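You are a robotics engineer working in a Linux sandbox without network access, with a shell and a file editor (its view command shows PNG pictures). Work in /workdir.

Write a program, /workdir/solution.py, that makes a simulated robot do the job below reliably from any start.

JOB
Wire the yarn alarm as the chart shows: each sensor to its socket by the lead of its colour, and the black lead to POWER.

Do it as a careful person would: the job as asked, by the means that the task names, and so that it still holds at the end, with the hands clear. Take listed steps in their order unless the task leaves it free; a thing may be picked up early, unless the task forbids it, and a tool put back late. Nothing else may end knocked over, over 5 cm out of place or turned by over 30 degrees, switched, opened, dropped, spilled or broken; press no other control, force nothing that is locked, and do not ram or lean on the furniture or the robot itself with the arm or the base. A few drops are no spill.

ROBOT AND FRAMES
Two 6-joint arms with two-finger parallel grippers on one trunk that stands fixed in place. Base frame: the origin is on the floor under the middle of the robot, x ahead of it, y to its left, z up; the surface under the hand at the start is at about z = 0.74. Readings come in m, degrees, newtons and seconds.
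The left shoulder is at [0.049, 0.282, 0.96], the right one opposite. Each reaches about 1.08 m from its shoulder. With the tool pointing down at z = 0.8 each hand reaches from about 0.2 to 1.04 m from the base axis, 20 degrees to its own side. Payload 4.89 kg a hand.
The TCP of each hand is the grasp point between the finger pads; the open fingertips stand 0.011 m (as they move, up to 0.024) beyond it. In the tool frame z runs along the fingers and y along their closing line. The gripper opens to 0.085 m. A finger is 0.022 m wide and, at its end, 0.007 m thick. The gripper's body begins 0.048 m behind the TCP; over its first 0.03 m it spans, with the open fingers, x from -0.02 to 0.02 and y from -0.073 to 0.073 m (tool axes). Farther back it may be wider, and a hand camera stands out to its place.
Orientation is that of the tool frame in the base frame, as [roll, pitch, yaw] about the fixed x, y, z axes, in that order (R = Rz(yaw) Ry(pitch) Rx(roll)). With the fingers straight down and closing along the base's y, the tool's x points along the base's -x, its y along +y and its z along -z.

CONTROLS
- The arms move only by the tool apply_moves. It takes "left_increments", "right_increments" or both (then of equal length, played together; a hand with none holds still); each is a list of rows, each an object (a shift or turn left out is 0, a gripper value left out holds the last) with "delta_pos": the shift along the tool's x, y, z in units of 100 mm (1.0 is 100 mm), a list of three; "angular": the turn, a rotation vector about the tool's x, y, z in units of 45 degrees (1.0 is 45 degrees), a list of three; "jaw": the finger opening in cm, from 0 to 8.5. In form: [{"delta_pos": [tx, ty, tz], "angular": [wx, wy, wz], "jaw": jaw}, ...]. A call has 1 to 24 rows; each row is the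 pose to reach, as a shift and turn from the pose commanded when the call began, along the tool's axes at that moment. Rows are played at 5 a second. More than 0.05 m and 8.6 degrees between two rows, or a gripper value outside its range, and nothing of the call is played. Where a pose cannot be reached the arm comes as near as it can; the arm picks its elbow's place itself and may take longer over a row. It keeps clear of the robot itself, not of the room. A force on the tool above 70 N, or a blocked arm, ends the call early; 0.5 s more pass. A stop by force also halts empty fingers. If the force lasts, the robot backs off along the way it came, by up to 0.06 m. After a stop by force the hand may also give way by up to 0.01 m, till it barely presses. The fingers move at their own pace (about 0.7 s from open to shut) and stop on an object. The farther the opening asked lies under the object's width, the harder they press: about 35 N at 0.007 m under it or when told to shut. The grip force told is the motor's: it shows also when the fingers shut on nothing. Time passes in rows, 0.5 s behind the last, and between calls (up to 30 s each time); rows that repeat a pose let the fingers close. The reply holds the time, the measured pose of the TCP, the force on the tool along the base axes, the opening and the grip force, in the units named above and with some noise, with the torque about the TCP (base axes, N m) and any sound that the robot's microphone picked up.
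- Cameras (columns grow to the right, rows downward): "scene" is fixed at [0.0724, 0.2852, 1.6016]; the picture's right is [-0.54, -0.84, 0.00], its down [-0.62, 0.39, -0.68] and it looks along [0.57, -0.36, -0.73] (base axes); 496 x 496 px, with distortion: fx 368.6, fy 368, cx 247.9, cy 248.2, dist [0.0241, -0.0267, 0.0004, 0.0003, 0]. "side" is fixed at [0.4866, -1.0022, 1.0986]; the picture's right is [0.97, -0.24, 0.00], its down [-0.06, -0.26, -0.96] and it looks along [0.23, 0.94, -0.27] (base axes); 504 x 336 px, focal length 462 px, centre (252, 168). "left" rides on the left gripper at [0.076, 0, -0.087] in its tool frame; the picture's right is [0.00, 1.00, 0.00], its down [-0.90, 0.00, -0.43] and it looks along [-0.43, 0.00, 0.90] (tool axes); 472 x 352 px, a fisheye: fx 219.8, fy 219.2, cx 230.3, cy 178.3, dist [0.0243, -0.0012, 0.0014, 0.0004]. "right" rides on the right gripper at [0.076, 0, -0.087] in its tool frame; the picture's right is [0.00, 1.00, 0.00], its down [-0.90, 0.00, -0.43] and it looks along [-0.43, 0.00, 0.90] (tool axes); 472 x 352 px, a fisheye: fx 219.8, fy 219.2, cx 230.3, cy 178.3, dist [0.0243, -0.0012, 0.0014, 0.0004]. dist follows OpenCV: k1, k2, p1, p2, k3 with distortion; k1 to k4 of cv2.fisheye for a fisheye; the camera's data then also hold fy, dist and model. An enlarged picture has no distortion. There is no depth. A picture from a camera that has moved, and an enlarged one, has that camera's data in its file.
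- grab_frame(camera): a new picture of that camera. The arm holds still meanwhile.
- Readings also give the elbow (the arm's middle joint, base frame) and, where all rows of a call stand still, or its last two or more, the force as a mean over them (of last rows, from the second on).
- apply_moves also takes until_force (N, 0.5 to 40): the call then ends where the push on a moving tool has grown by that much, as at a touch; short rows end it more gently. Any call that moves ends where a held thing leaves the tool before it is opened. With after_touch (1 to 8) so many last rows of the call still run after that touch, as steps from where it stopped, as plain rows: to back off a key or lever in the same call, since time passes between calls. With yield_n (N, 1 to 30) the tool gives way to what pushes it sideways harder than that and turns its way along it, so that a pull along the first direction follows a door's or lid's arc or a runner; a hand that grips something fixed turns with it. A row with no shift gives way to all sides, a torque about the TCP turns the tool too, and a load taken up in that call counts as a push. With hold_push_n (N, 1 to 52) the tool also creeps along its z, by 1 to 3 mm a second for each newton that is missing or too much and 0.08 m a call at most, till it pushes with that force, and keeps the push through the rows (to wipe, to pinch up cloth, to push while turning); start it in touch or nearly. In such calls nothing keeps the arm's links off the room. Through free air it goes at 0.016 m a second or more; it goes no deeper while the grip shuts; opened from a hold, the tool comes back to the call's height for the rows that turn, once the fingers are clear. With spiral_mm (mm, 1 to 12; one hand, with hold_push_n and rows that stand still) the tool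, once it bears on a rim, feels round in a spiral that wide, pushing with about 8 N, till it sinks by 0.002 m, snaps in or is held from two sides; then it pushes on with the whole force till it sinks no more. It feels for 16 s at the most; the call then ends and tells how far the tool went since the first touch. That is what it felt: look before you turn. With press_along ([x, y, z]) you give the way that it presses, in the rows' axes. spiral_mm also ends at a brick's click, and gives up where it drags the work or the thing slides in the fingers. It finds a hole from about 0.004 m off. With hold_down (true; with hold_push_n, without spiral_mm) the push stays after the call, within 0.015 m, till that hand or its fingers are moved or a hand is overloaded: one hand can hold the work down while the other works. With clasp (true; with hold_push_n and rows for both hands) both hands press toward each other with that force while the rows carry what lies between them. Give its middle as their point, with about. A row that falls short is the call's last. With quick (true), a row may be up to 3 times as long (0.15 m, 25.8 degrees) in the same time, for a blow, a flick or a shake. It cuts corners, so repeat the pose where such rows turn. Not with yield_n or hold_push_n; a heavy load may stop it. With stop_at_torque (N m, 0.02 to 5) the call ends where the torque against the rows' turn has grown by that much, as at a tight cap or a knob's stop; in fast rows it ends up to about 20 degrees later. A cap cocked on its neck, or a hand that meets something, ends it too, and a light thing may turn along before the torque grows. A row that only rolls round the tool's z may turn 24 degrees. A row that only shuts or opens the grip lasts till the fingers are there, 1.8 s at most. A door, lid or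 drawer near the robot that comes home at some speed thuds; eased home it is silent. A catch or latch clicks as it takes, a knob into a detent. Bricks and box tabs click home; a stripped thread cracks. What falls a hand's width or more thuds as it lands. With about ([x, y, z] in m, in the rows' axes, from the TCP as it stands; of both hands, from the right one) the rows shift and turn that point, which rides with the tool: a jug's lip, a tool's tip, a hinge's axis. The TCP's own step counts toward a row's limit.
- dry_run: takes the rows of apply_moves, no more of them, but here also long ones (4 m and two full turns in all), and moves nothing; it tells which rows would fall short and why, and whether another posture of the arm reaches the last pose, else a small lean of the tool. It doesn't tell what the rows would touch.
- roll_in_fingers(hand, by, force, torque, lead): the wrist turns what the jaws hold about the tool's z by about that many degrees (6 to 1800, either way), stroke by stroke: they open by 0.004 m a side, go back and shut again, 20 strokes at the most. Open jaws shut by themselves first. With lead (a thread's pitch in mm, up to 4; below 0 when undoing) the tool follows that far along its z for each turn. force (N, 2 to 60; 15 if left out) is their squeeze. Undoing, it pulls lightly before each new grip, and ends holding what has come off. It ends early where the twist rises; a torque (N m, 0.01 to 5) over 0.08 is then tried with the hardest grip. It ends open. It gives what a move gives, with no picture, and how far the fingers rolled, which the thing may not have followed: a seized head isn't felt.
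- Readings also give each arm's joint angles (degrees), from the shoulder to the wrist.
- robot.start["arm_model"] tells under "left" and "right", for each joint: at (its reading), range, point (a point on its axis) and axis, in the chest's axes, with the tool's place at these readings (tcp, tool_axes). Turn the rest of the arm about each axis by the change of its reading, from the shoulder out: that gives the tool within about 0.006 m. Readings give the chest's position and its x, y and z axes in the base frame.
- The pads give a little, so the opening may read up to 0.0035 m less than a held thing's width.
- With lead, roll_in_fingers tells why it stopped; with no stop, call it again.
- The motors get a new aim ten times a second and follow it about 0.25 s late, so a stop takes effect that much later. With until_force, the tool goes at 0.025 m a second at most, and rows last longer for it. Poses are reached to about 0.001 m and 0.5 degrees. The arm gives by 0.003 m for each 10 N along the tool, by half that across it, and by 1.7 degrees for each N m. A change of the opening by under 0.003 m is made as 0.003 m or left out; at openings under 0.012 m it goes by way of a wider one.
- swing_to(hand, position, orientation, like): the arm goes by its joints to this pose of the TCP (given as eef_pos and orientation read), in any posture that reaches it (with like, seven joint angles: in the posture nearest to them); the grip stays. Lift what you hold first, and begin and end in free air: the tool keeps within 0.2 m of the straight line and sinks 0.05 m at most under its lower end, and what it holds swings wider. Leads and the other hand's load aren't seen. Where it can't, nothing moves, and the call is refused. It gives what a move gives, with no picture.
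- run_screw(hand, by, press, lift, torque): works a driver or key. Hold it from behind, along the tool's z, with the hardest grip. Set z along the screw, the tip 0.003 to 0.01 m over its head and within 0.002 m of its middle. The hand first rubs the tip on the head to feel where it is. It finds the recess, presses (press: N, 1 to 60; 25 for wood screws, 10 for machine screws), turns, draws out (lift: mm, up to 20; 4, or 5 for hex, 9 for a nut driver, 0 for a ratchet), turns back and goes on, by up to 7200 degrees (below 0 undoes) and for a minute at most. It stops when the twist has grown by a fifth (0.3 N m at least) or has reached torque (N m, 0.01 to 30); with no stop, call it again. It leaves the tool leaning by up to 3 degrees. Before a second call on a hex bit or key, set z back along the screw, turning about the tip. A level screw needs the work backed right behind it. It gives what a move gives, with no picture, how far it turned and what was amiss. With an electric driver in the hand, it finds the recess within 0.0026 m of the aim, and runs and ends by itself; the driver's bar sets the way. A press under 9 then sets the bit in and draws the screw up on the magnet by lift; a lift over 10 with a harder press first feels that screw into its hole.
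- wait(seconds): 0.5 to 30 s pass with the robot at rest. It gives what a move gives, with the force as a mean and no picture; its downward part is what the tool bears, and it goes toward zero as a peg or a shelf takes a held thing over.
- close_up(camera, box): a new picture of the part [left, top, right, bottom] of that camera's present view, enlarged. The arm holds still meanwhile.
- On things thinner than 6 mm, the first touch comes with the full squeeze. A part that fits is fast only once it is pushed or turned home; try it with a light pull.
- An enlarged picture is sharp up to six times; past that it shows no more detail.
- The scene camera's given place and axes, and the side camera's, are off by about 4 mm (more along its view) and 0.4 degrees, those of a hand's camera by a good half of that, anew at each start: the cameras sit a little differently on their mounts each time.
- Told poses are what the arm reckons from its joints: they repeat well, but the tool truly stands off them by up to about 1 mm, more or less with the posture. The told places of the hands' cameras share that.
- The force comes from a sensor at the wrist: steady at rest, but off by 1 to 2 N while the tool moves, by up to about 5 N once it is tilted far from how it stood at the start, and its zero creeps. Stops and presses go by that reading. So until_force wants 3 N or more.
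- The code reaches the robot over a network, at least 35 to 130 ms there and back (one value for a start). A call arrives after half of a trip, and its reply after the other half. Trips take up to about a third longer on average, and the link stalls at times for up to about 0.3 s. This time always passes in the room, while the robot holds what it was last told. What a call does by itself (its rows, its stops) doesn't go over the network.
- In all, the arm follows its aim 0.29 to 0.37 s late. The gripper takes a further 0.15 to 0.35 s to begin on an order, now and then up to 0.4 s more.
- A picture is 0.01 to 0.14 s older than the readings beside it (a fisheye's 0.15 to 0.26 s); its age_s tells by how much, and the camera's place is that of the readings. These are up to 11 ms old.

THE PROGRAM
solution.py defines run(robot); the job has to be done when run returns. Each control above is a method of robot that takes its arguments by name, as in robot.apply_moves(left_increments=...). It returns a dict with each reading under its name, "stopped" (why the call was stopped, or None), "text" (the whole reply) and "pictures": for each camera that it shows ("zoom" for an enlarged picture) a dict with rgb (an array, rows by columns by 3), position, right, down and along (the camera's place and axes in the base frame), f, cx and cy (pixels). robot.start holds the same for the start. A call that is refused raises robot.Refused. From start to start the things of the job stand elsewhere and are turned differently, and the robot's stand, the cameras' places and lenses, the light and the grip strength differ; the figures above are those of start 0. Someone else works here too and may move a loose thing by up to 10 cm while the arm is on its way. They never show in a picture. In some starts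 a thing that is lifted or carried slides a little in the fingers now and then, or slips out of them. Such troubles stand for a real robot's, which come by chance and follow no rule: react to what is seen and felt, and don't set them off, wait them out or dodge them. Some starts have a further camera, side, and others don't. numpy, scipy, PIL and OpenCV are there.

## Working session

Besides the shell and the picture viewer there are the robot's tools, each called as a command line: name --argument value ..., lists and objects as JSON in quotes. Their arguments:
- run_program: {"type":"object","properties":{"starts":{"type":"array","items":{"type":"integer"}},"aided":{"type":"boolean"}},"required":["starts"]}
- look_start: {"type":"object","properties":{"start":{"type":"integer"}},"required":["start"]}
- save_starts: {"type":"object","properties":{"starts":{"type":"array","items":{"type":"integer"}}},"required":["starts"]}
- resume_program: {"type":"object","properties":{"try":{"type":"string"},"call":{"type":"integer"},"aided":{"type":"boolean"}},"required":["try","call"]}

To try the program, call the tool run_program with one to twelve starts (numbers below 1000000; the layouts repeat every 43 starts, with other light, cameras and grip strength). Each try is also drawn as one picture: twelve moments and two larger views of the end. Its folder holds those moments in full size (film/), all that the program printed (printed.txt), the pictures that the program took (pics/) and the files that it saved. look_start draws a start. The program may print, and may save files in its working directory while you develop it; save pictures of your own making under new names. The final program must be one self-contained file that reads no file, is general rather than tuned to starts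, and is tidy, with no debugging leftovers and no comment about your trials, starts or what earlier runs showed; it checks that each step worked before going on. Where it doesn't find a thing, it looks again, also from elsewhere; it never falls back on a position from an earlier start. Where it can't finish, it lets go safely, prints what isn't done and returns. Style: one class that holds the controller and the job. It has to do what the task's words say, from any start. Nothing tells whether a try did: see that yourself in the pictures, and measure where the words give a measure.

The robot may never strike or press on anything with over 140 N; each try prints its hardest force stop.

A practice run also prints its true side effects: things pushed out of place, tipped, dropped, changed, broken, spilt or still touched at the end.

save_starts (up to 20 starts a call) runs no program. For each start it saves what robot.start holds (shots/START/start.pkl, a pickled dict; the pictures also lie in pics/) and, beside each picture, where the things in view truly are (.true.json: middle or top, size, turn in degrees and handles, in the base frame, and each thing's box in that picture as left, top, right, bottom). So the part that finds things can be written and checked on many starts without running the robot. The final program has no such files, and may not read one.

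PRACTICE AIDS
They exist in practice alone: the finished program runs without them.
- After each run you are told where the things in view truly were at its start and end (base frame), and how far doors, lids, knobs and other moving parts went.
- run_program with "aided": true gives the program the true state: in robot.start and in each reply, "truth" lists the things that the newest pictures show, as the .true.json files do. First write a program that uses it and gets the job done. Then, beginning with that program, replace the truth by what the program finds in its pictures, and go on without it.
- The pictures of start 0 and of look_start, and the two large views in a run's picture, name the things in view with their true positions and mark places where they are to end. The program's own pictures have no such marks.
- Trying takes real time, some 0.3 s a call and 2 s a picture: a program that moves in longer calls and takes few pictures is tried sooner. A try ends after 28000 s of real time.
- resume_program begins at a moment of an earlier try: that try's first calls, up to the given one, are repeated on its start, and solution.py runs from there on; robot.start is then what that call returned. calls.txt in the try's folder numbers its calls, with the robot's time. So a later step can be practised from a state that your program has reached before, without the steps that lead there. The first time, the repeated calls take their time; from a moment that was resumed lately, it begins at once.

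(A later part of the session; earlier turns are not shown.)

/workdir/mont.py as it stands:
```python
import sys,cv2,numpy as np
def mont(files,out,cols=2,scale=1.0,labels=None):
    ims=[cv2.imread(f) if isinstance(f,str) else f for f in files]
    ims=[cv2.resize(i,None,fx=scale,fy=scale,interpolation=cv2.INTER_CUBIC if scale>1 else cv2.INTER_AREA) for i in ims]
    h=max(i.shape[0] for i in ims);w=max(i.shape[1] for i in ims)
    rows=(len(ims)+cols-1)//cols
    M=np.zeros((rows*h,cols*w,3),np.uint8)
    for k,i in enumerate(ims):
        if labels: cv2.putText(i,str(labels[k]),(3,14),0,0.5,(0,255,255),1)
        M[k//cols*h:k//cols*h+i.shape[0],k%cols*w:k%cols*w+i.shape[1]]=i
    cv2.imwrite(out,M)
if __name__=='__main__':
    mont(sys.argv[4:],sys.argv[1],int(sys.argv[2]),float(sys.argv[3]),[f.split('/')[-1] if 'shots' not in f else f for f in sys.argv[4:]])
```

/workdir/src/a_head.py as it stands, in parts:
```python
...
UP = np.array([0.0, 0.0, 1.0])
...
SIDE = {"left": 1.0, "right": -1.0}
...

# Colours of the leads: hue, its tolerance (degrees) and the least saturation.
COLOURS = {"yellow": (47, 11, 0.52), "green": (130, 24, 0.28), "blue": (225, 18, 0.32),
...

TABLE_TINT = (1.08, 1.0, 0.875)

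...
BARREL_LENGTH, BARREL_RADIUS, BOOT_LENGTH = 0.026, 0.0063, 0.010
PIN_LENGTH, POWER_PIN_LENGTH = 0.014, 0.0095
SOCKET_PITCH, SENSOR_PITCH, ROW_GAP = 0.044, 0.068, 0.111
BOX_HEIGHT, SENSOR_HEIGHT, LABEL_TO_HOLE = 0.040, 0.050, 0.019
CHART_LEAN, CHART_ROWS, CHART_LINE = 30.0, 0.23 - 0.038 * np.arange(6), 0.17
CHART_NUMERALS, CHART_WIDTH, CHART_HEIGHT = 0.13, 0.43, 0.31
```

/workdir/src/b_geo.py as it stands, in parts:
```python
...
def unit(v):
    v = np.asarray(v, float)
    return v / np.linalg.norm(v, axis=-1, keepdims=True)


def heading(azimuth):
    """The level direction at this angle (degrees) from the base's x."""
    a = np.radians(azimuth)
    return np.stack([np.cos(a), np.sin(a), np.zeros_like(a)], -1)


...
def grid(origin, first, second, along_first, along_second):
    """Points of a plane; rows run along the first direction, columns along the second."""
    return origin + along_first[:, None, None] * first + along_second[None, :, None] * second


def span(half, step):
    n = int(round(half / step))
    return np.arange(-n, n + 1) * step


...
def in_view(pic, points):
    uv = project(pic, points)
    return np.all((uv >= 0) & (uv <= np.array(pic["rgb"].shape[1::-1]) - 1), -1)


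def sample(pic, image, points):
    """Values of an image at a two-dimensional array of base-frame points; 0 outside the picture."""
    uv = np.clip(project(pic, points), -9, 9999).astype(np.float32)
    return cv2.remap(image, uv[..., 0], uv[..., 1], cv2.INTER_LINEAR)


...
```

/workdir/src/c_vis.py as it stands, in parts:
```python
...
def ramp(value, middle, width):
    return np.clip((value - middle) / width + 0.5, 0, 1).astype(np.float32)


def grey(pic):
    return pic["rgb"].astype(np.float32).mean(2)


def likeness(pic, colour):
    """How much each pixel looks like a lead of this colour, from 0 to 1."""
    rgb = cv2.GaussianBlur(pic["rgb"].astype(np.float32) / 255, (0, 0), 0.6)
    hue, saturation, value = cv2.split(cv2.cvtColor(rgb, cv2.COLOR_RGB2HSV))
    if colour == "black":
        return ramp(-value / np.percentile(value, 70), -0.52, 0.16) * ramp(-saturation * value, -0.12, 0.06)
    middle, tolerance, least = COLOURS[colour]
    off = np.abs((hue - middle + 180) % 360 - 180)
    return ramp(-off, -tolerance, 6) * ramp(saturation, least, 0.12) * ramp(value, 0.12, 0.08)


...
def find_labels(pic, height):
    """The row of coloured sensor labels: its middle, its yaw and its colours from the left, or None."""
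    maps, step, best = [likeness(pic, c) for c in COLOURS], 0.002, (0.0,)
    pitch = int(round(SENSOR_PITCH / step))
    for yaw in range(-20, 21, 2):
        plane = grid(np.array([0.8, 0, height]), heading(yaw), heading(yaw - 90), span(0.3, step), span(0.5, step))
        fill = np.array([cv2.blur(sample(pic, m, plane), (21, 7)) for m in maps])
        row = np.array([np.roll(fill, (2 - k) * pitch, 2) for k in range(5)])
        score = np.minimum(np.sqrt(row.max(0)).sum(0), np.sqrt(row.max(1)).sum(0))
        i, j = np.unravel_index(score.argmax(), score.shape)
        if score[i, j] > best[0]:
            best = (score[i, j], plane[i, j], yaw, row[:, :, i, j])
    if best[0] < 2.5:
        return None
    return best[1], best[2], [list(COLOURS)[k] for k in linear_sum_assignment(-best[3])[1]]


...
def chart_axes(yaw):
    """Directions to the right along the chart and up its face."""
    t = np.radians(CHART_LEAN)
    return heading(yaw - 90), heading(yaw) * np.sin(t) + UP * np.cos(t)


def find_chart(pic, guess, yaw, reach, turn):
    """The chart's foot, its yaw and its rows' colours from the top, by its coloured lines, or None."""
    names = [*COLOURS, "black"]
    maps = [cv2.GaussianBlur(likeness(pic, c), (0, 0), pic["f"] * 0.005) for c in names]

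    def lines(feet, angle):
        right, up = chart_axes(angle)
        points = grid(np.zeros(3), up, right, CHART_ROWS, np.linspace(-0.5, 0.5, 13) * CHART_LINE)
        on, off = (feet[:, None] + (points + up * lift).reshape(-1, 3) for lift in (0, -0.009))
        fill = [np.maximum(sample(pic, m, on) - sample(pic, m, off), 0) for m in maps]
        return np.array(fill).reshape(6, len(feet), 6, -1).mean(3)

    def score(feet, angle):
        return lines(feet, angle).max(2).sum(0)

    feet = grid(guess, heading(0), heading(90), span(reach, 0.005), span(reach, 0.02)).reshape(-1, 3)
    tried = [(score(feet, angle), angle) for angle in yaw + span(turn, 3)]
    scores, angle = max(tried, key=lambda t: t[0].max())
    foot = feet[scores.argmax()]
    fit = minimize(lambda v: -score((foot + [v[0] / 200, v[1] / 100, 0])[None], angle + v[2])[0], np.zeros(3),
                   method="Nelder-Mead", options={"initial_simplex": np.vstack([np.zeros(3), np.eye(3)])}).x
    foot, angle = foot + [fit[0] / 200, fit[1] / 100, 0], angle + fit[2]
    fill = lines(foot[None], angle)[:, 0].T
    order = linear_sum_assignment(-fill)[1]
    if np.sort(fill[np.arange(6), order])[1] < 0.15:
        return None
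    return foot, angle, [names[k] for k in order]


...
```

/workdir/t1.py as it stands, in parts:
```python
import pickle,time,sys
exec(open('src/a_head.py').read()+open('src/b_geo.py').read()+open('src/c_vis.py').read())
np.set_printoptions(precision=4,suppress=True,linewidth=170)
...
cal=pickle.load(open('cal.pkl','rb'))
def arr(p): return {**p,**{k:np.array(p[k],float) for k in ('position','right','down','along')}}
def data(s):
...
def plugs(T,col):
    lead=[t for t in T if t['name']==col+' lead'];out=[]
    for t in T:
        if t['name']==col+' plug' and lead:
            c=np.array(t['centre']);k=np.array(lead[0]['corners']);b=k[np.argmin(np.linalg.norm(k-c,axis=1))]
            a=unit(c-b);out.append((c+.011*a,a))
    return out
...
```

```bash
cd /workdir && python3 - <<'EOF'
s=open('src/a_head.py').read()
a=s.index('# Colours of the leads');b=s.index('TABLE_TINT')
s=s[:a]+'''# Colours of the leads: hue and its tolerance (degrees), least saturation of a lead and of small print.
COLOURS = {"yellow": (51, 14, 0.45, 0.30), "green": (145, 28, 0.28, 0.12), "blue": (227, 18, 0.32, 0.14),
           "orange": (23, 11, 0.46, 0.32), "red": (-5, 16, 0.40, 0.15)}
'''+s[b:]
open('src/a_head.py','w').write(s)
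s=open('src/c_vis.py').read()
s=s.replace('def likeness(pic, colour):\n    """How much each pixel looks like a lead of this colour, from 0 to 1."""','def likeness(pic, colour, printed=False):\n    """How much each pixel looks like a lead (or small print) of this colour, from 0 to 1."""')
s=s.replace('''    middle, tolerance, least = COLOURS[colour]
''','''    middle, tolerance, *least = COLOURS[colour]
''').replace('ramp(saturation, least, 0.12)','ramp(saturation, least[printed], 0.12)')
s=s.replace('[likeness(pic, c) for c in COLOURS]','[likeness(pic, c, True) for c in COLOURS]').replace('cv2.GaussianBlur(likeness(pic, c), (0, 0), pic["f"] * 0.005)','cv2.GaussianBlur(likeness(pic, c, True), (0, 0), pic["f"] * 0.005)')
s=s.replace('''return ramp(-value / np.percentile(value, 70), -0.52, 0.16) * ramp(-saturation * value, -0.12, 0.06)''','''dark = ramp(-value / np.percentile(value, 70), -0.7 if printed else -0.52, 0.16)
        return dark * ramp(-saturation * value, -0.12, 0.06)''')
open('src/c_vis.py','w').write(s)
EOF
python3 t1.py
```

```text
0 [-0.0039  0.001   0.0002] 0 ['red', 'yellow', 'blue', 'green', 'orange'] 3.1 [ 0.6797 -0.051   0.7797] [0.1112 0.     0.0102] -0.04371931207120135 -0.06755023147937358
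   rows (array([-0.0004, -0.001 ,  0.0002]), np.float64(0.0)) (array([-0.0002, -0.0005,  0.0003]), np.float64(0.0))
   chart (array([ 0.2593,  0.0011, -0.0397]), np.float64(19.73055775797863), ['red', 'yellow', 'blue', 'green', 'orange', 'black']) 3.8
3 [-0.0016  0.0025 -0.0004] 0 ['red', 'yellow', 'blue', 'green', 'orange'] 2.7 [ 0.6785 -0.1003  0.7809] [ 0.1121 -0.0001  0.0096] -0.04401326052314463 -0.06811500918334301
   rows (array([ 0.0004, -0.    , -0.0004]), np.float64(0.0)) (array([ 0.0005, -0.0002, -0.0009]), np.float64(0.0))
   chart (array([ 0.2046, -0.0138, -0.0409]), np.float64(-1.3333231486549042), ['red', 'yellow', 'blue', 'green', 'orange', 'black']) 4.4
8 [-0.0046  0.0008  0.0004] 0 ['red', 'yellow', 'blue', 'green', 'orange'] 5.7 [ 0.7802 -0.051   0.7801] [0.1115 0.0001 0.0095] -0.04374269060670259 -0.06768292982103782
   rows (array([-0.0006, -0.0002,  0.0004]), np.float64(0.0)) (array([ 0.0003, -0.    , -0.0001]), np.float64(0.0))
   chart (array([ 0.2821, -0.0226, -0.0401]), np.float64(-13.440212841906694), ['red', 'yellow', 'blue', 'green', 'orange', 'black']) 9.5
11 [-0.0038 -0.0003  0.001 ] 0 ['red', 'yellow', 'blue', 'green', 'orange'] 4.2 [0.6779 0.0004 0.7792] [0.1128 0.     0.0098] -0.044327422148199555 -0.06852986322430536
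   rows (array([-0.0003,  0.0002,  0.001 ]), np.float64(0.0)) (array([0.0001, 0.0001, 0.0008]), np.float64(0.0))
   chart None 3.4
20 [-0.0076 -0.0003  0.0004] 0 ['red', 'yellow', 'blue', 'green', 'orange'] 3.0 [0.6783 0.0003 0.7799] [0.1123 0.     0.0096] -0.04407709515291851 -0.06822066917357082
   rows (array([-0.0006,  0.0002,  0.0004]), np.float64(0.0)) (array([-0.0003,  0.0002,  0.0001]), np.float64(0.0))
   chart (array([ 0.2566,  0.0321, -0.0399]), np.float64(-6.922595936570493), ['red', 'yellow', 'blue', 'green', 'orange', 'black']) 3.4
21 [-0.0054 -0.001  -0.0001] 0 ['red', 'yellow', 'blue', 'green', 'orange'] 2.5 [0.7285 0.0009 0.7803] [0.1118 0.0001 0.0098] -0.04393600882454885 -0.06793459221902237
   rows (array([ 0.0001,  0.0005, -0.0001]), np.float64(0.0)) (array([ 0.0005,  0.0001, -0.0003]), np.float64(0.0))
   chart (array([ 0.2574,  0.1205, -0.0403]), np.float64(-8.893125989490835), ['red', 'yellow', 'blue', 'green', 'orange', 'black']) 3.5
23 [-0.008  -0.001  -0.0012] 0 ['red', 'yellow', 'blue', 'green', 'orange'] 3.7 [0.679  0.0991 0.7814] [ 0.1121 -0.      0.0098] -0.04401040415447581 -0.06812735745799535
   rows (array([ 0.0005,  0.0015, -0.0012]), np.float64(0.0)) (array([ 0.    ,  0.0009, -0.0014]), np.float64(0.0))
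   chart (array([ 0.2725, -0.0191, -0.0414]), np.float64(-15.24370294425482), ['red', 'yellow', 'blue', 'green', 'orange', 'black']) 5.2
29 [-0.0078  0.0001 -0.0004] 0 ['red', 'yellow', 'blue', 'green', 'orange'] 2.5 [ 0.7794 -0.0501  0.7811] [0.1115 0.     0.0092] -0.04371483325708671 -0.06770613276741178
   rows (array([-0.0003, -0.0004, -0.0004]), np.float64(0.0)) (array([ 0.0001, -0.0004, -0.0011]), np.float64(0.0))
   chart (array([ 0.2267,  0.0041, -0.0411]), np.float64(-13.182254804647), ['red', 'yellow', 'blue', 'green', 'orange', 'black']) 3.7
30 [-0.0051 -0.0051 -0.0011] 0 ['red', 'yellow', 'blue', 'green', 'orange'] 3.6 [0.7779 0.0996 0.7818] [ 0.1123 -0.0004  0.0093] -0.04400843571329703 -0.06816953973908615
   rows (array([ 0.0005, -0.0001, -0.0011]), np.float64(-0.5)) (array([ 0.0002, -0.0001, -0.0018]), np.float64(-0.5))
   chart (array([ 0.2953, -0.0986, -0.0418]), np.float64(14.045419278616038), ['red', 'yellow', 'blue', 'green', 'orange', 'black']) 5.1
36 [ 0.0007  0.002  -0.0002] 0 ['red', 'yellow', 'blue', 'green', 'orange'] 4.1 [ 0.78   -0.0995  0.7798] [ 0.1122 -0.0005  0.0104] -0.04412187163826957 -0.0682100978264858
   rows (array([ 0.0002,  0.0005, -0.0002]), np.float64(0.0)) (array([0.    , 0.    , 0.0002]), np.float64(0.0))
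   chart (array([ 0.2886,  0.0228, -0.0398]), np.float64(-19.21368114510853), ['red', 'yellow', 'blue', 'green', 'orange', 'black']) 5.3
```

View /workdir/v/a.png

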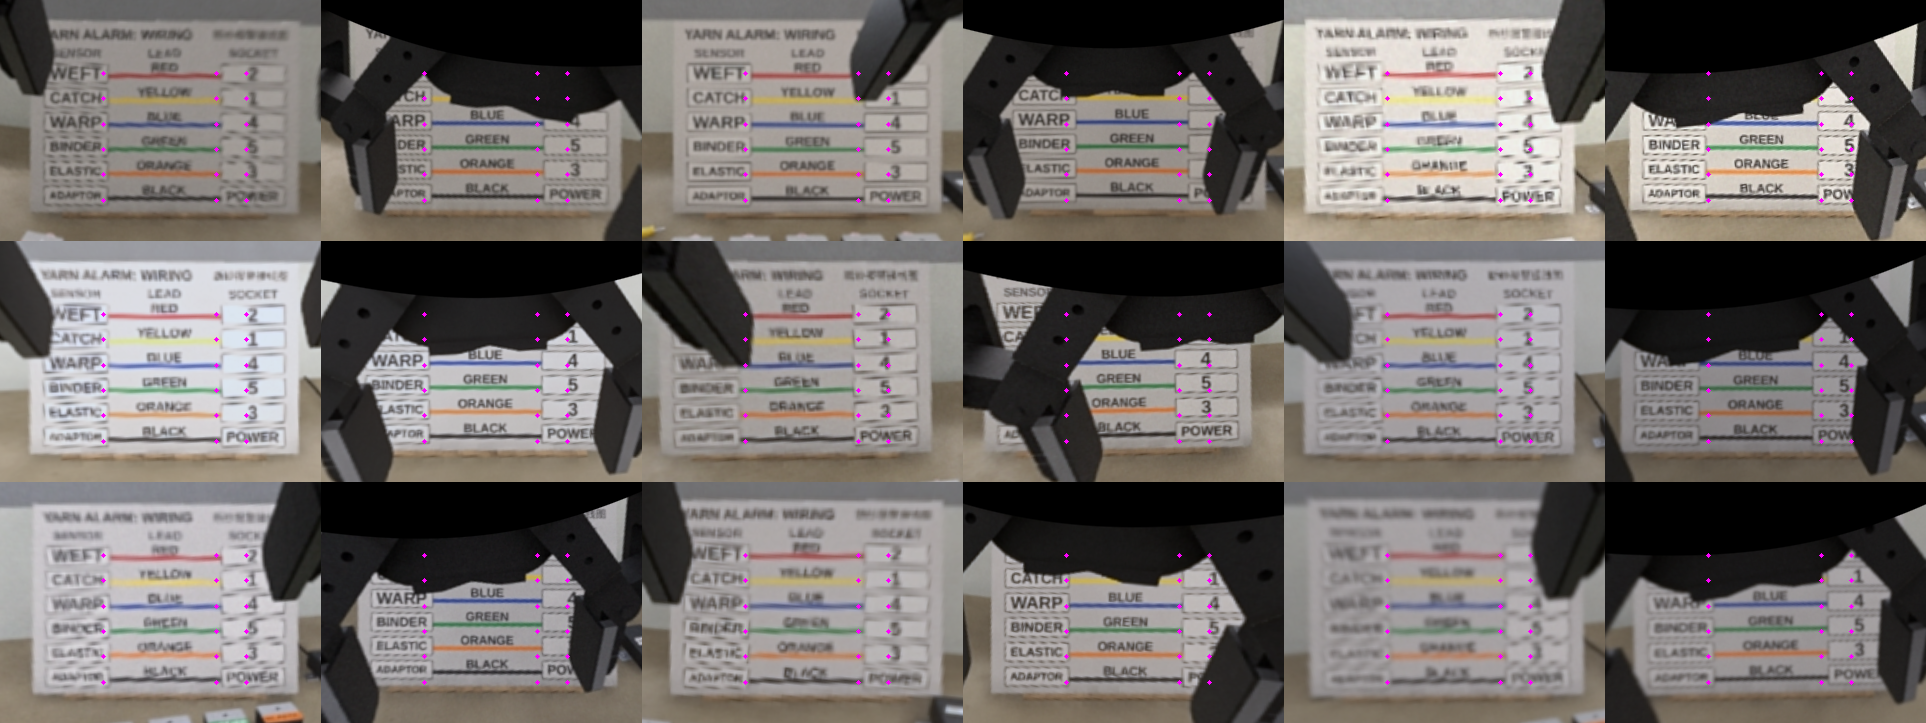

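```bash
cd /workdir && sed -i 's/CHART_NUMERALS, CHART_WIDTH, CHART_HEIGHT = 0.13, 0.43, 0.31/CHART_NUMERALS, CHART_WIDTH, CHART_HEIGHT = 0.135, 0.43, 0.31/; s/ROW_GAP = 0.044, 0.068, 0.111/ROW_GAP = 0.044, 0.068, 0.112/' src/a_head.py && cat >> src/c_vis.py <<'EOF'

def glyph(pic, middle, right, up, half_width):
    """The dark print round a point of a plane, scaled to one height, as a unit vector, or None."""
    step = 0.0004
    plane = grid(middle, -up, right, span(0.015, step), span(half_width, step))
    if not in_view(pic, plane).all():
        return None
    image = cv2.GaussianBlur(sample(pic, grey(pic), plane), (0, 0), 0.8)
    paper, darkest = np.percentile(image, 75), np.percentile(image[15:-15], 1)
    ink = np.clip((paper - image) / max(paper - darkest, 1), 0, 1)
    _, labels, boxes, _ = cv2.connectedComponentsWithStats((ink > 0.5).astype(np.uint8))
    level = len(ink) / 2
    parts = [k for k, (_, y, _, h, area) in enumerate(boxes)
             if k and y + 3 < level < y + h - 3 and h < len(ink) - 4 and area > 40]
    if not parts:
        return None
    ys, xs = np.nonzero(np.isin(labels, parts))
    scale = 24 / (np.ptp(ys) + 1)
    shift = np.array([24, 16]) - scale * np.array([xs.min() + xs.max(), ys.min() + ys.max()]) / 2
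    ink *= cv2.dilate(np.isin(labels, parts).astype(np.uint8), np.ones((3, 3)))
    shape = cv2.warpAffine(ink, np.array([[scale, 0, shift[0]], [0, scale, shift[1]]]), (48, 32))
    shape = cv2.GaussianBlur(shape, (0, 0), 1.2).ravel()
    return unit(shape - shape.mean())


def find_lying_plugs(pic, colour, plane, step):
    """Plugs that lie in a level grid (rows along x, columns along y): score, barrel's front, axis."""
    seen = sample(pic, np.ones(pic["rgb"].shape[:2], np.float32), plane)
    tint, dark = sample(pic, likeness(pic, colour), plane), sample(pic, likeness(pic, "black", True), plane)
    x, y = np.meshgrid(span(0.028, step), span(0.028, step), indexing="ij")
    angles, scores = np.arange(0, 360, 10), []
    for axis in heading(angles):
        along, across = x * axis[0] + y * axis[1], np.abs(y * axis[0] - x * axis[1])

        def mean(image, back, front, inner, outer):
            kernel = ((along > back) & (along < front) & (across >= inner) & (across < outer)).astype(np.float32)
            return cv2.filter2D(image, -1, kernel / kernel.sum(), borderType=cv2.BORDER_CONSTANT)

        score = mean(tint, -0.012, 0.012, 0, 0.0055) - 0.7 * mean(tint, -0.012, 0.012, 0.009, 0.013)
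        score -= 0.5 * mean(tint, 0.016, 0.024, 0, 0.006)
        boot = mean(dark, -0.022, -0.015, 0, 0.0025) - mean(dark, 0.016, 0.026, 0, 0.0025)
        scores.append(score + 0.4 * boot * np.clip(score * 2, 0, 1))
    best, found = np.max(scores, 0) * seen, []
    while len(found) < 8 and best.max() > 0.55:
        at = np.unravel_index(best.argmax(), best.shape)
        axis = heading(angles[np.argmax([s[at] for s in scores])])
        found.append((float(best[at]), plane[at] + axis * BARREL_LENGTH / 2, axis))
        offset = plane - plane[at]
        best[np.hypot(offset @ axis / 0.024, offset @ np.cross(UP, axis) / 0.011) < 1] = 0
    return found


def barrel_outline(front, axis, eye, with_back):
    """Points on a barrel's outline as seen from the eye, and the outline's normals there."""
    view = unit(eye - front + axis * BARREL_LENGTH / 2)
    side = unit(np.cross(axis, view))
    near = np.cross(side, axis)
    facing, rim = np.sign(axis @ view), BARREL_RADIUS - 0.0008
    points, tangents, outward = [], [], []
    for sign in (-1, 1):
        for back in np.linspace(0.003, 0.023, 8):
            points.append(front - axis * back + sign * side * BARREL_RADIUS)
            tangents.append(axis)
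            outward.append(sign * side)
    arcs = [(front, axis, -facing * rim, rim, (-50, -42, -34, 34, 42, 50))]
    if with_back:
        bulge = 0.0038 if facing < 0 else rim
        arcs.append((front - axis * BARREL_LENGTH, -axis, bulge, bulge, (-25, -15, -5, 5, 15, 25)))
    for middle, out, bulge, radius, angles in arcs:
        for a in np.radians(angles):
            points.append(middle + side * radius * np.sin(a) + near * bulge * np.cos(a))
            tangents.append(side * radius * np.cos(a) - near * bulge * np.sin(a))
            outward.append(out)
    normals = unit(np.cross(np.array(points) - eye, tangents))
    return np.array(points), normals * np.sign((normals * outward).sum(1))[:, None]


def fit_plug(pics, colour, front, axis, doubt, tilt_doubt, reach=0.005):
    """Fit a barrel to its outline in some pictures, beginning at a guess.

    doubt is the guess's error along the base axes (m), tilt_doubt that of its axis about them (rad).
    Gives the barrel's front, its axis and the share of the outline that the worst picture shows.
    """
    maps = [likeness(pic, colour) for pic in pics]
    first_middle, first_axis = front - axis * BARREL_LENGTH / 2, axis
    middle, swell, step, shown = first_middle.copy(), 0.0, 0.0001, 0.0
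    for window in (reach, reach, reach / 2, 0.002, 0.0015, 0.001):
        rows, gaps, trust = [], [], []
        offsets = span(window + 0.001, step)
        for pic, tint in zip(pics, maps):
            points, normals = barrel_outline(middle + axis * BARREL_LENGTH / 2, axis, pic["position"], colour != "black")
            profiles = sample(pic, tint, points[:, None] + offsets[None, :, None] * normals[:, None])
            kernel = np.concatenate([np.linspace(0.5, 1.5, 10), [0], -np.linspace(1.5, 0.5, 10)])[None] / 10
            edges = cv2.filter2D(profiles, -1, kernel)[:, 10:-10]
            at = (edges * (1 - 0.3 * (offsets[10:-10] / window) ** 2)).argmax(1)
            gaps.append(offsets[10 + at] - swell)
            trust.append((edges[np.arange(len(at)), at] > 0.3) & in_view(pic, points))
            rows.append(np.column_stack([normals, np.cross(points - middle, normals), np.ones(len(at))]))
        matrix, gap, good = np.vstack(rows), np.concatenate(gaps), np.concatenate(trust)
        prior = np.diag(1 / np.concatenate([np.broadcast_to(doubt, 3), np.broadcast_to(tilt_doubt, 3), [0.0002]]))
        back = np.concatenate([first_middle - middle, np.cross(axis, first_axis), [-swell]])
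        change = np.zeros(7)
        for spread in (window, window / 2, window / 4, window / 4):
            weight = good / np.hypot(1, (gap - matrix @ change) / spread) / 0.0003
            change = np.linalg.lstsq(np.vstack([matrix * weight[:, None], prior]),
                                     np.concatenate([gap * weight, prior @ back]), rcond=None)[0]
        middle, axis, swell = middle + change[:3], Rotation.from_rotvec(change[3:6]).apply(axis), swell + change[6]
        shown = (good & (np.abs(gap - matrix @ change) < 0.0007)).reshape(len(pics), -1).mean(1).min()
    return middle + axis * BARREL_LENGTH / 2, axis, shown

EOF
cat > t3.py <<'EOF'
from t1 import *
for s in cal:
    D=data(s);H=cal[s][1];z=D[0]['z'][0]
    c=find_chart(z,np.array([H[8,0]+.15,H[8,1],.74]),0,.16,36)
    if not c: print(s,'none');continue
    right,up=chart_axes(c[1])
    A=[glyph(z,c[0]+up*w+right*CHART_NUMERALS,right,up,.018) for w in CHART_ROWS]
    B=[glyph(D[1]['z'][0],H[k]-[.025,0,0],heading(-90),heading(0),.018) for k in range(6)]
    M=np.array([[0 if a is None or b is None else a@b for b in B] for a in A]);o=linear_sum_assignment(-M)[1]
    print(s,c[2][0],o+1,M[np.arange(6),o].round(2),np.sort(M,1)[:,-2].round(2))
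EOF
python3 t3.py
cat > t4.py <<'EOF'
from t1 import *
ims=[]
for s in cal:
    D=data(s);H=cal[s][1];B=H[:6].mean(0);tz=B[2]-.04
    for d in D:
        if d['tag']!='zone':continue
        sg=SIDE[d['h']];plane=grid(np.array([B[0]+.1,B[1]+sg*.32,tz+.0065]),heading(0),heading(90),span(.22,.0015),span(.22,.0015))
        im=sample(d['full'],d['full']['rgb'],plane)[...,::-1].copy()
        for col in (('yellow','green','blue') if sg>0 else ('orange','red','black')):
            t=time.time();F=find_lying_plugs(d['full'],col,plane,.0015);T=plugs(d['truth'],col) if col!='black' else [];o=[]
            for sc,f,a in F:
                zs=[z for z in d['z'] if in_view(z,f+a*.01) and in_view(z,f-a*.04)] or [d['full']]
                f2,a2,sh=fit_plug(zs[:1],col,f,a,np.array([.005,.005,.0005]),np.array([.02,.02,.2]))
                e=min([(np.linalg.norm(f2-tf),f2-tf,np.degrees(np.arccos(a2@ta))) for tf,ta in T],key=lambda t:t[0]) if T else None
                o.append('%.2f/%.2f'%(sc,sh)+(' %s'%np.round(e[1]*1000,1).tolist() if e and e[0]<.01 else ' x' if e else ''))
                u=lambda p:tuple(int(v) for v in ((p-plane[0,0])[1::-1]/.0015))
                cv2.arrowedLine(im,u(f2-a2*.026),u(f2+a2*.02),(255,0,255) if sh>.6 else (255,255,0),1)
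            print(s,col,len(T),'; '.join(o))
        ims.append(im[::-1,::-1].copy())
mont(ims,'v/a.png',6)
EOF
python3 t4.py
```

```text
0 red [2 1 4 5 3 6] [0.99 0.99 0.99 0.99 0.99 0.  ] [0.83 0.71 0.67 0.81 0.83 0.  ]
3 red [6 1 4 5 3 2] [0.   0.99 0.99 1.   0.99 0.06] [0.   0.69 0.65 0.78 0.83 0.06]
8 red [2 1 4 5 3 6] [1.   0.99 1.   0.99 0.99 0.  ] [0.85 0.72 0.64 0.82 0.83 0.  ]
11 red [2 1 4 5 3 6] [0.98 0.98 0.98 0.99 0.98 0.  ] [0.83 0.67 0.67 0.8  0.83 0.  ]
20 red [2 1 4 5 3 6] [0.99 0.99 1.   0.99 0.99 0.  ] [0.84 0.68 0.66 0.8  0.83 0.  ]
21 red [2 1 4 5 3 6] [0.99 0.99 1.   0.99 0.95 0.  ] [0.83 0.71 0.68 0.8  0.82 0.  ]
23 red [2 1 4 5 3 6] [0.99 0.99 1.   0.99 1.   0.  ] [0.83 0.68 0.67 0.8  0.84 0.27]
29 red [2 1 4 5 3 6] [0.98 0.99 0.99 0.98 0.99 0.  ] [0.81 0.7  0.66 0.8  0.82 0.  ]
30 red [2 1 4 5 3 6] [0.99 0.99 0.99 0.99 1.   0.  ] [0.83 0.69 0.68 0.78 0.83 0.  ]
36 red [1 2 4 5 3 6] [0.   0.   0.99 0.97 0.97 0.  ] [0.   0.   0.68 0.77 0.8  0.  ]
0 orange 2 1.34/1.00 [-0.5, -3.2, 0.1]; 1.30/1.00 [-0.5, -2.3, 0.2]; 0.99/0.14 x; 0.98/0.43 x; 0.72/0.11 x; 0.70/0.21 x; 0.69/0.25 x; 0.68/0.36 x
0 red 2 1.35/1.00 [0.7, -2.7, 0.2]; 1.33/1.00 [0.3, -2.5, 0.3]; 0.66/0.14 x; 0.60/0.29 x
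0 black 0 1.31/0.36; 1.31/0.68; 1.26/0.86; 1.22/0.32; 1.21/0.64; 1.18/0.64; 1.17/0.55; 1.12/0.45
0 yellow 2 1.30/0.86 [0.5, 0.5, -0.6]; 1.28/1.00 [-0.6, 0.3, -0.6]; 0.74/0.18 x; 0.63/0.29 x
0 green 2 1.33/1.00 [0.1, 1.3, 0.2]; 1.30/1.00 [-0.5, 1.5, 0.2]
0 blue 2 1.39/1.00 [1.9, 0.4, 0.2]; 1.36/1.00 [2.0, 0.5, 0.3]
3 orange 2 1.26/1.00 [-0.1, -0.4, 1.5]; 1.22/1.00 [-0.9, -0.1, 1.5]; 1.02/0.50 x; 0.96/0.14 x; 0.55/0.29 x
3 red 2 1.35/1.00 [-0.2, -0.4, 1.4]; 1.31/1.00 [-0.5, -0.3, 1.5]; 0.67/0.14 x; 0.65/0.11 x
3 black 0 1.38/1.00; 1.35/0.50; 1.24/0.64; 1.24/0.68; 1.23/0.55; 1.23/0.64; 1.17/0.86; 1.13/0.36
3 yellow 2 1.33/0.96 [-1.1, -0.9, 1.6]; 1.29/0.89 [-1.4, -1.0, 1.6]; 0.79/0.36 x; 0.68/0.11 x; 0.55/0.25 x
3 green 2 1.38/1.00 [-1.1, -0.4, 1.5]; 1.35/1.00 [-0.5, -0.8, 1.4]
3 blue 2 1.38/1.00 [-0.8, -0.1, 1.4]; 1.38/1.00 [-1.5, -0.4, 1.4]
8 orange 2 1.30/1.00 [0.3, -2.0, 0.6]; 1.27/1.00 [-0.6, -3.1, 0.7]; 0.97/0.36 x; 0.97/0.71 x; 0.69/0.21 x; 0.66/0.32 x; 0.64/0.18 x; 0.55/0.50 x
8 red 2 1.38/1.00 [0.9, -2.9, 0.5]; 1.38/1.00 [-0.1, -3.5, 0.5]; 0.66/0.11 x; 0.59/0.32 x
8 black 0 1.37/1.00; 1.33/0.68; 1.25/0.64; 1.21/0.55; 1.21/0.50; 1.18/0.64; 1.13/0.41; 1.13/0.50
8 yellow 2 1.24/1.00 [-0.3, -0.5, 0.6]; 1.24/1.00 [-0.5, -0.1, 0.7]
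8 green 2 1.36/1.00 [0.6, -0.2, 0.8]; 1.36/1.00 [0.8, -0.3, 0.9]
8 blue 2 1.36/1.00 [2.1, -0.2, 0.6]; 1.36/1.00 [0.9, -0.0, 0.7]
11 orange 2 1.34/1.00 [-1.9, 0.1, -0.1]; 1.33/1.00 [-2.6, 0.1, -0.1]; 1.00/0.25 x; 0.97/0.00 x
11 red 2 1.38/1.00 [-2.5, 0.7, -0.2]; 1.37/1.00 [-3.2, 0.8, -0.1]
11 black 0 1.33/1.00; 1.29/0.32; 1.27/0.68; 1.27/0.64; 1.24/0.64; 1.22/0.64; 1.12/0.36; 1.12/0.36
11 yellow 2 1.23/0.93 [-0.4, 1.0, 0.0]; 1.17/0.86 [-2.1, 0.8, -0.0]
11 green 2 1.35/1.00 [-0.3, 2.3, -0.2]; 1.33/1.00 [-0.2, 2.2, -0.2]
11 blue 2 1.40/1.00 [-0.5, 2.0, -0.1]; 1.38/1.00 [-0.4, 2.1, -0.1]
20 orange 2 1.21/1.00 [-0.2, 0.5, 0.6]; 1.21/1.00 [-0.1, 0.3, 0.6]; 1.00/0.29 x; 0.91/0.07 x; 0.58/0.32 x
20 red 2 1.34/1.00 [-0.3, 0.4, 0.6]; 1.33/1.00 [-0.6, 0.4, 0.6]; 0.60/0.32 x
20 black 0 1.34/0.59; 1.29/1.00; 1.25/0.50; 1.23/0.64; 1.22/0.64; 1.15/0.59; 1.13/0.36; 1.13/0.36
20 yellow 2 1.19/1.00 [-2.3, 1.9, 0.6]; 0.87/0.93 [-1.1, 2.6, 0.6]; 0.81/0.29 x
20 green 2 1.36/1.00 [-0.4, 2.3, -0.5]; 1.35/1.00 [-1.2, 3.0, 0.5]
20 blue 2 1.39/1.00 [-0.8, 3.0, 0.4]; 1.38/1.00 [-0.6, 3.0, 0.4]
21 orange 2 1.26/0.93 [-1.6, 0.2, 1.0]; 1.24/1.00 [-1.4, 0.7, 0.9]; 1.00/0.04 x; 0.98/0.39 x; 0.92/0.32 x; 0.75/0.14 x; 0.73/0.29 x; 0.72/0.18 x
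21 red 2 1.39/1.00 [-0.3, 1.0, 0.8]; 1.37/1.00 [-0.9, 0.5, 0.7]; 0.59/0.32 x; 0.59/0.32 x
21 black 0 1.29/0.73; 1.29/0.64; 1.29/1.00; 1.20/0.36; 1.20/0.64; 1.19/0.64; 1.17/0.64; 1.14/0.41
21 yellow 2 1.31/0.93 [-2.0, 2.6, 0.8]; 1.31/0.93 [-1.6, 3.0, 1.0]; 0.60/0.32 x; 0.58/0.36 x
21 green 2 1.39/1.00 [-0.9, 2.8, 0.8]; 1.39/1.00 [-0.6, 2.4, -0.1]
21 blue 2 1.39/1.00 [0.4, 3.2, 0.9]; 1.39/1.00 [0.5, 2.4, 0.8]
23 orange 2 1.35/1.00 [-4.0, 8.7, 2.0]; 1.34/1.00 [0.3, -2.0, 2.0]; 0.99/0.00 x; 0.98/0.36 x; 0.75/0.32 x; 0.70/0.43 x; 0.68/0.25 x
23 red 2 1.38/1.00 [0.1, -1.5, 2.0]; 1.38/1.00 [1.2, -2.1, 2.0]; 0.62/0.29 x
23 black 0 1.29/1.00; 1.26/0.55; 1.23/0.36; 1.21/0.64; 1.20/0.64; 1.16/0.32; 1.14/0.36; 1.13/0.36
23 yellow 2 1.24/1.00 [-1.2, 1.9, 2.0]; 1.22/0.93 [-1.0, 1.2, 2.2]; 0.61/0.39 x
23 green 2 1.38/1.00 [-0.3, 0.5, 1.9]; 1.36/1.00 [-0.5, 0.6, 2.0]
23 blue 2 1.39/1.00 [0.9, 0.7, 2.0]; 1.38/1.00 [0.5, 0.6, 2.0]
29 orange 2 1.39/1.00 [0.5, -0.6, 1.7]; 1.35/1.00 [-0.3, -0.7, 2.2]; 1.02/0.43 x; 0.97/0.07 x; 0.58/0.29 x
29 red 2 1.39/1.00 [0.0, -1.6, 1.6]; 1.36/1.00 [0.3, -1.2, 1.7]; 0.60/0.11 x
29 black 0 1.32/0.59; 1.28/0.64; 1.28/0.59; 1.27/1.00; 1.21/0.64; 1.20/0.82; 1.14/0.36; 1.13/0.36
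29 yellow 2 1.29/1.00 [-0.3, 1.6, 1.8]; 1.25/1.00 [-1.3, 0.9, 1.9]; 0.74/0.32 x
29 green 2 1.37/1.00 [-0.2, 1.3, 1.7]; 1.36/1.00 [0.0, 1.6, 1.7]
29 blue 2 1.39/1.00 [0.8, 0.9, 2.0]; 1.37/1.00 [0.9, 1.0, 2.0]
30 orange 2 1.33/1.00 [-1.4, -1.7, 2.4]; 1.32/1.00 [-1.4, -0.8, 2.4]; 0.98/0.25 x; 0.98/0.00 x; 0.56/0.32 x
30 red 2 1.39/1.00 [-0.6, -0.8, 2.4]; 1.39/1.00 [-0.3, -0.9, 2.4]; 0.67/0.29 x; 0.58/0.18 x
30 black 0 1.34/0.59; 1.29/1.00; 1.29/0.36; 1.26/0.77; 1.21/0.64; 1.20/0.64; 1.15/0.55; 1.13/0.36
30 yellow 2 1.28/1.00 [-1.7, 1.6, 2.5]; 1.19/1.00 [-2.4, 1.1, 2.4]; 0.59/0.18 x; 0.57/0.14 x
30 green 2 1.37/1.00 [-1.5, 1.4, 2.3]; 1.37/1.00 [-2.1, 2.1, 2.3]
30 blue 2 1.40/1.00 [-0.8, 1.8, 2.3]; 1.39/1.00 [-1.9, 2.0, 2.4]
36 orange 2 1.28/1.00 [1.1, -0.9, 0.5]; 1.23/1.00 [1.0, -1.9, 0.5]; 0.99/0.54 x; 0.99/0.18 x; 0.57/0.32 x
36 red 2 1.38/1.00 [1.6, -1.7, 0.4]; 1.38/1.00 [2.9, -0.8, 0.4]; 0.72/0.32 x; 0.61/0.18 x
36 black 0 1.36/1.00; 1.34/0.36; 1.22/0.64; 1.20/0.64; 1.19/0.64; 1.15/0.45; 1.13/0.36; 1.12/0.36
36 yellow 2 1.30/1.00 [1.2, 1.5, 0.6]; 1.27/0.93 [1.2, 1.4, 0.5]; 0.77/0.36 x; 0.59/0.36 x
36 green 2 1.36/1.00 [0.4, 2.3, 0.4]; 1.36/1.00 [1.1, 1.6, 0.5]
36 blue 2 1.40/1.00 [1.3, 1.7, 0.5]; 1.37/1.00 [1.0, 2.5, 0.4]/workdir/t4.py:14: RuntimeWarning: invalid value encountered in arccos
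  e=min([(np.linalg.norm(f2-tf),f2-tf,np.degrees(np.arccos(a2@ta))) for tf,ta in T],key=lambda t:t[0]) if T else None
```

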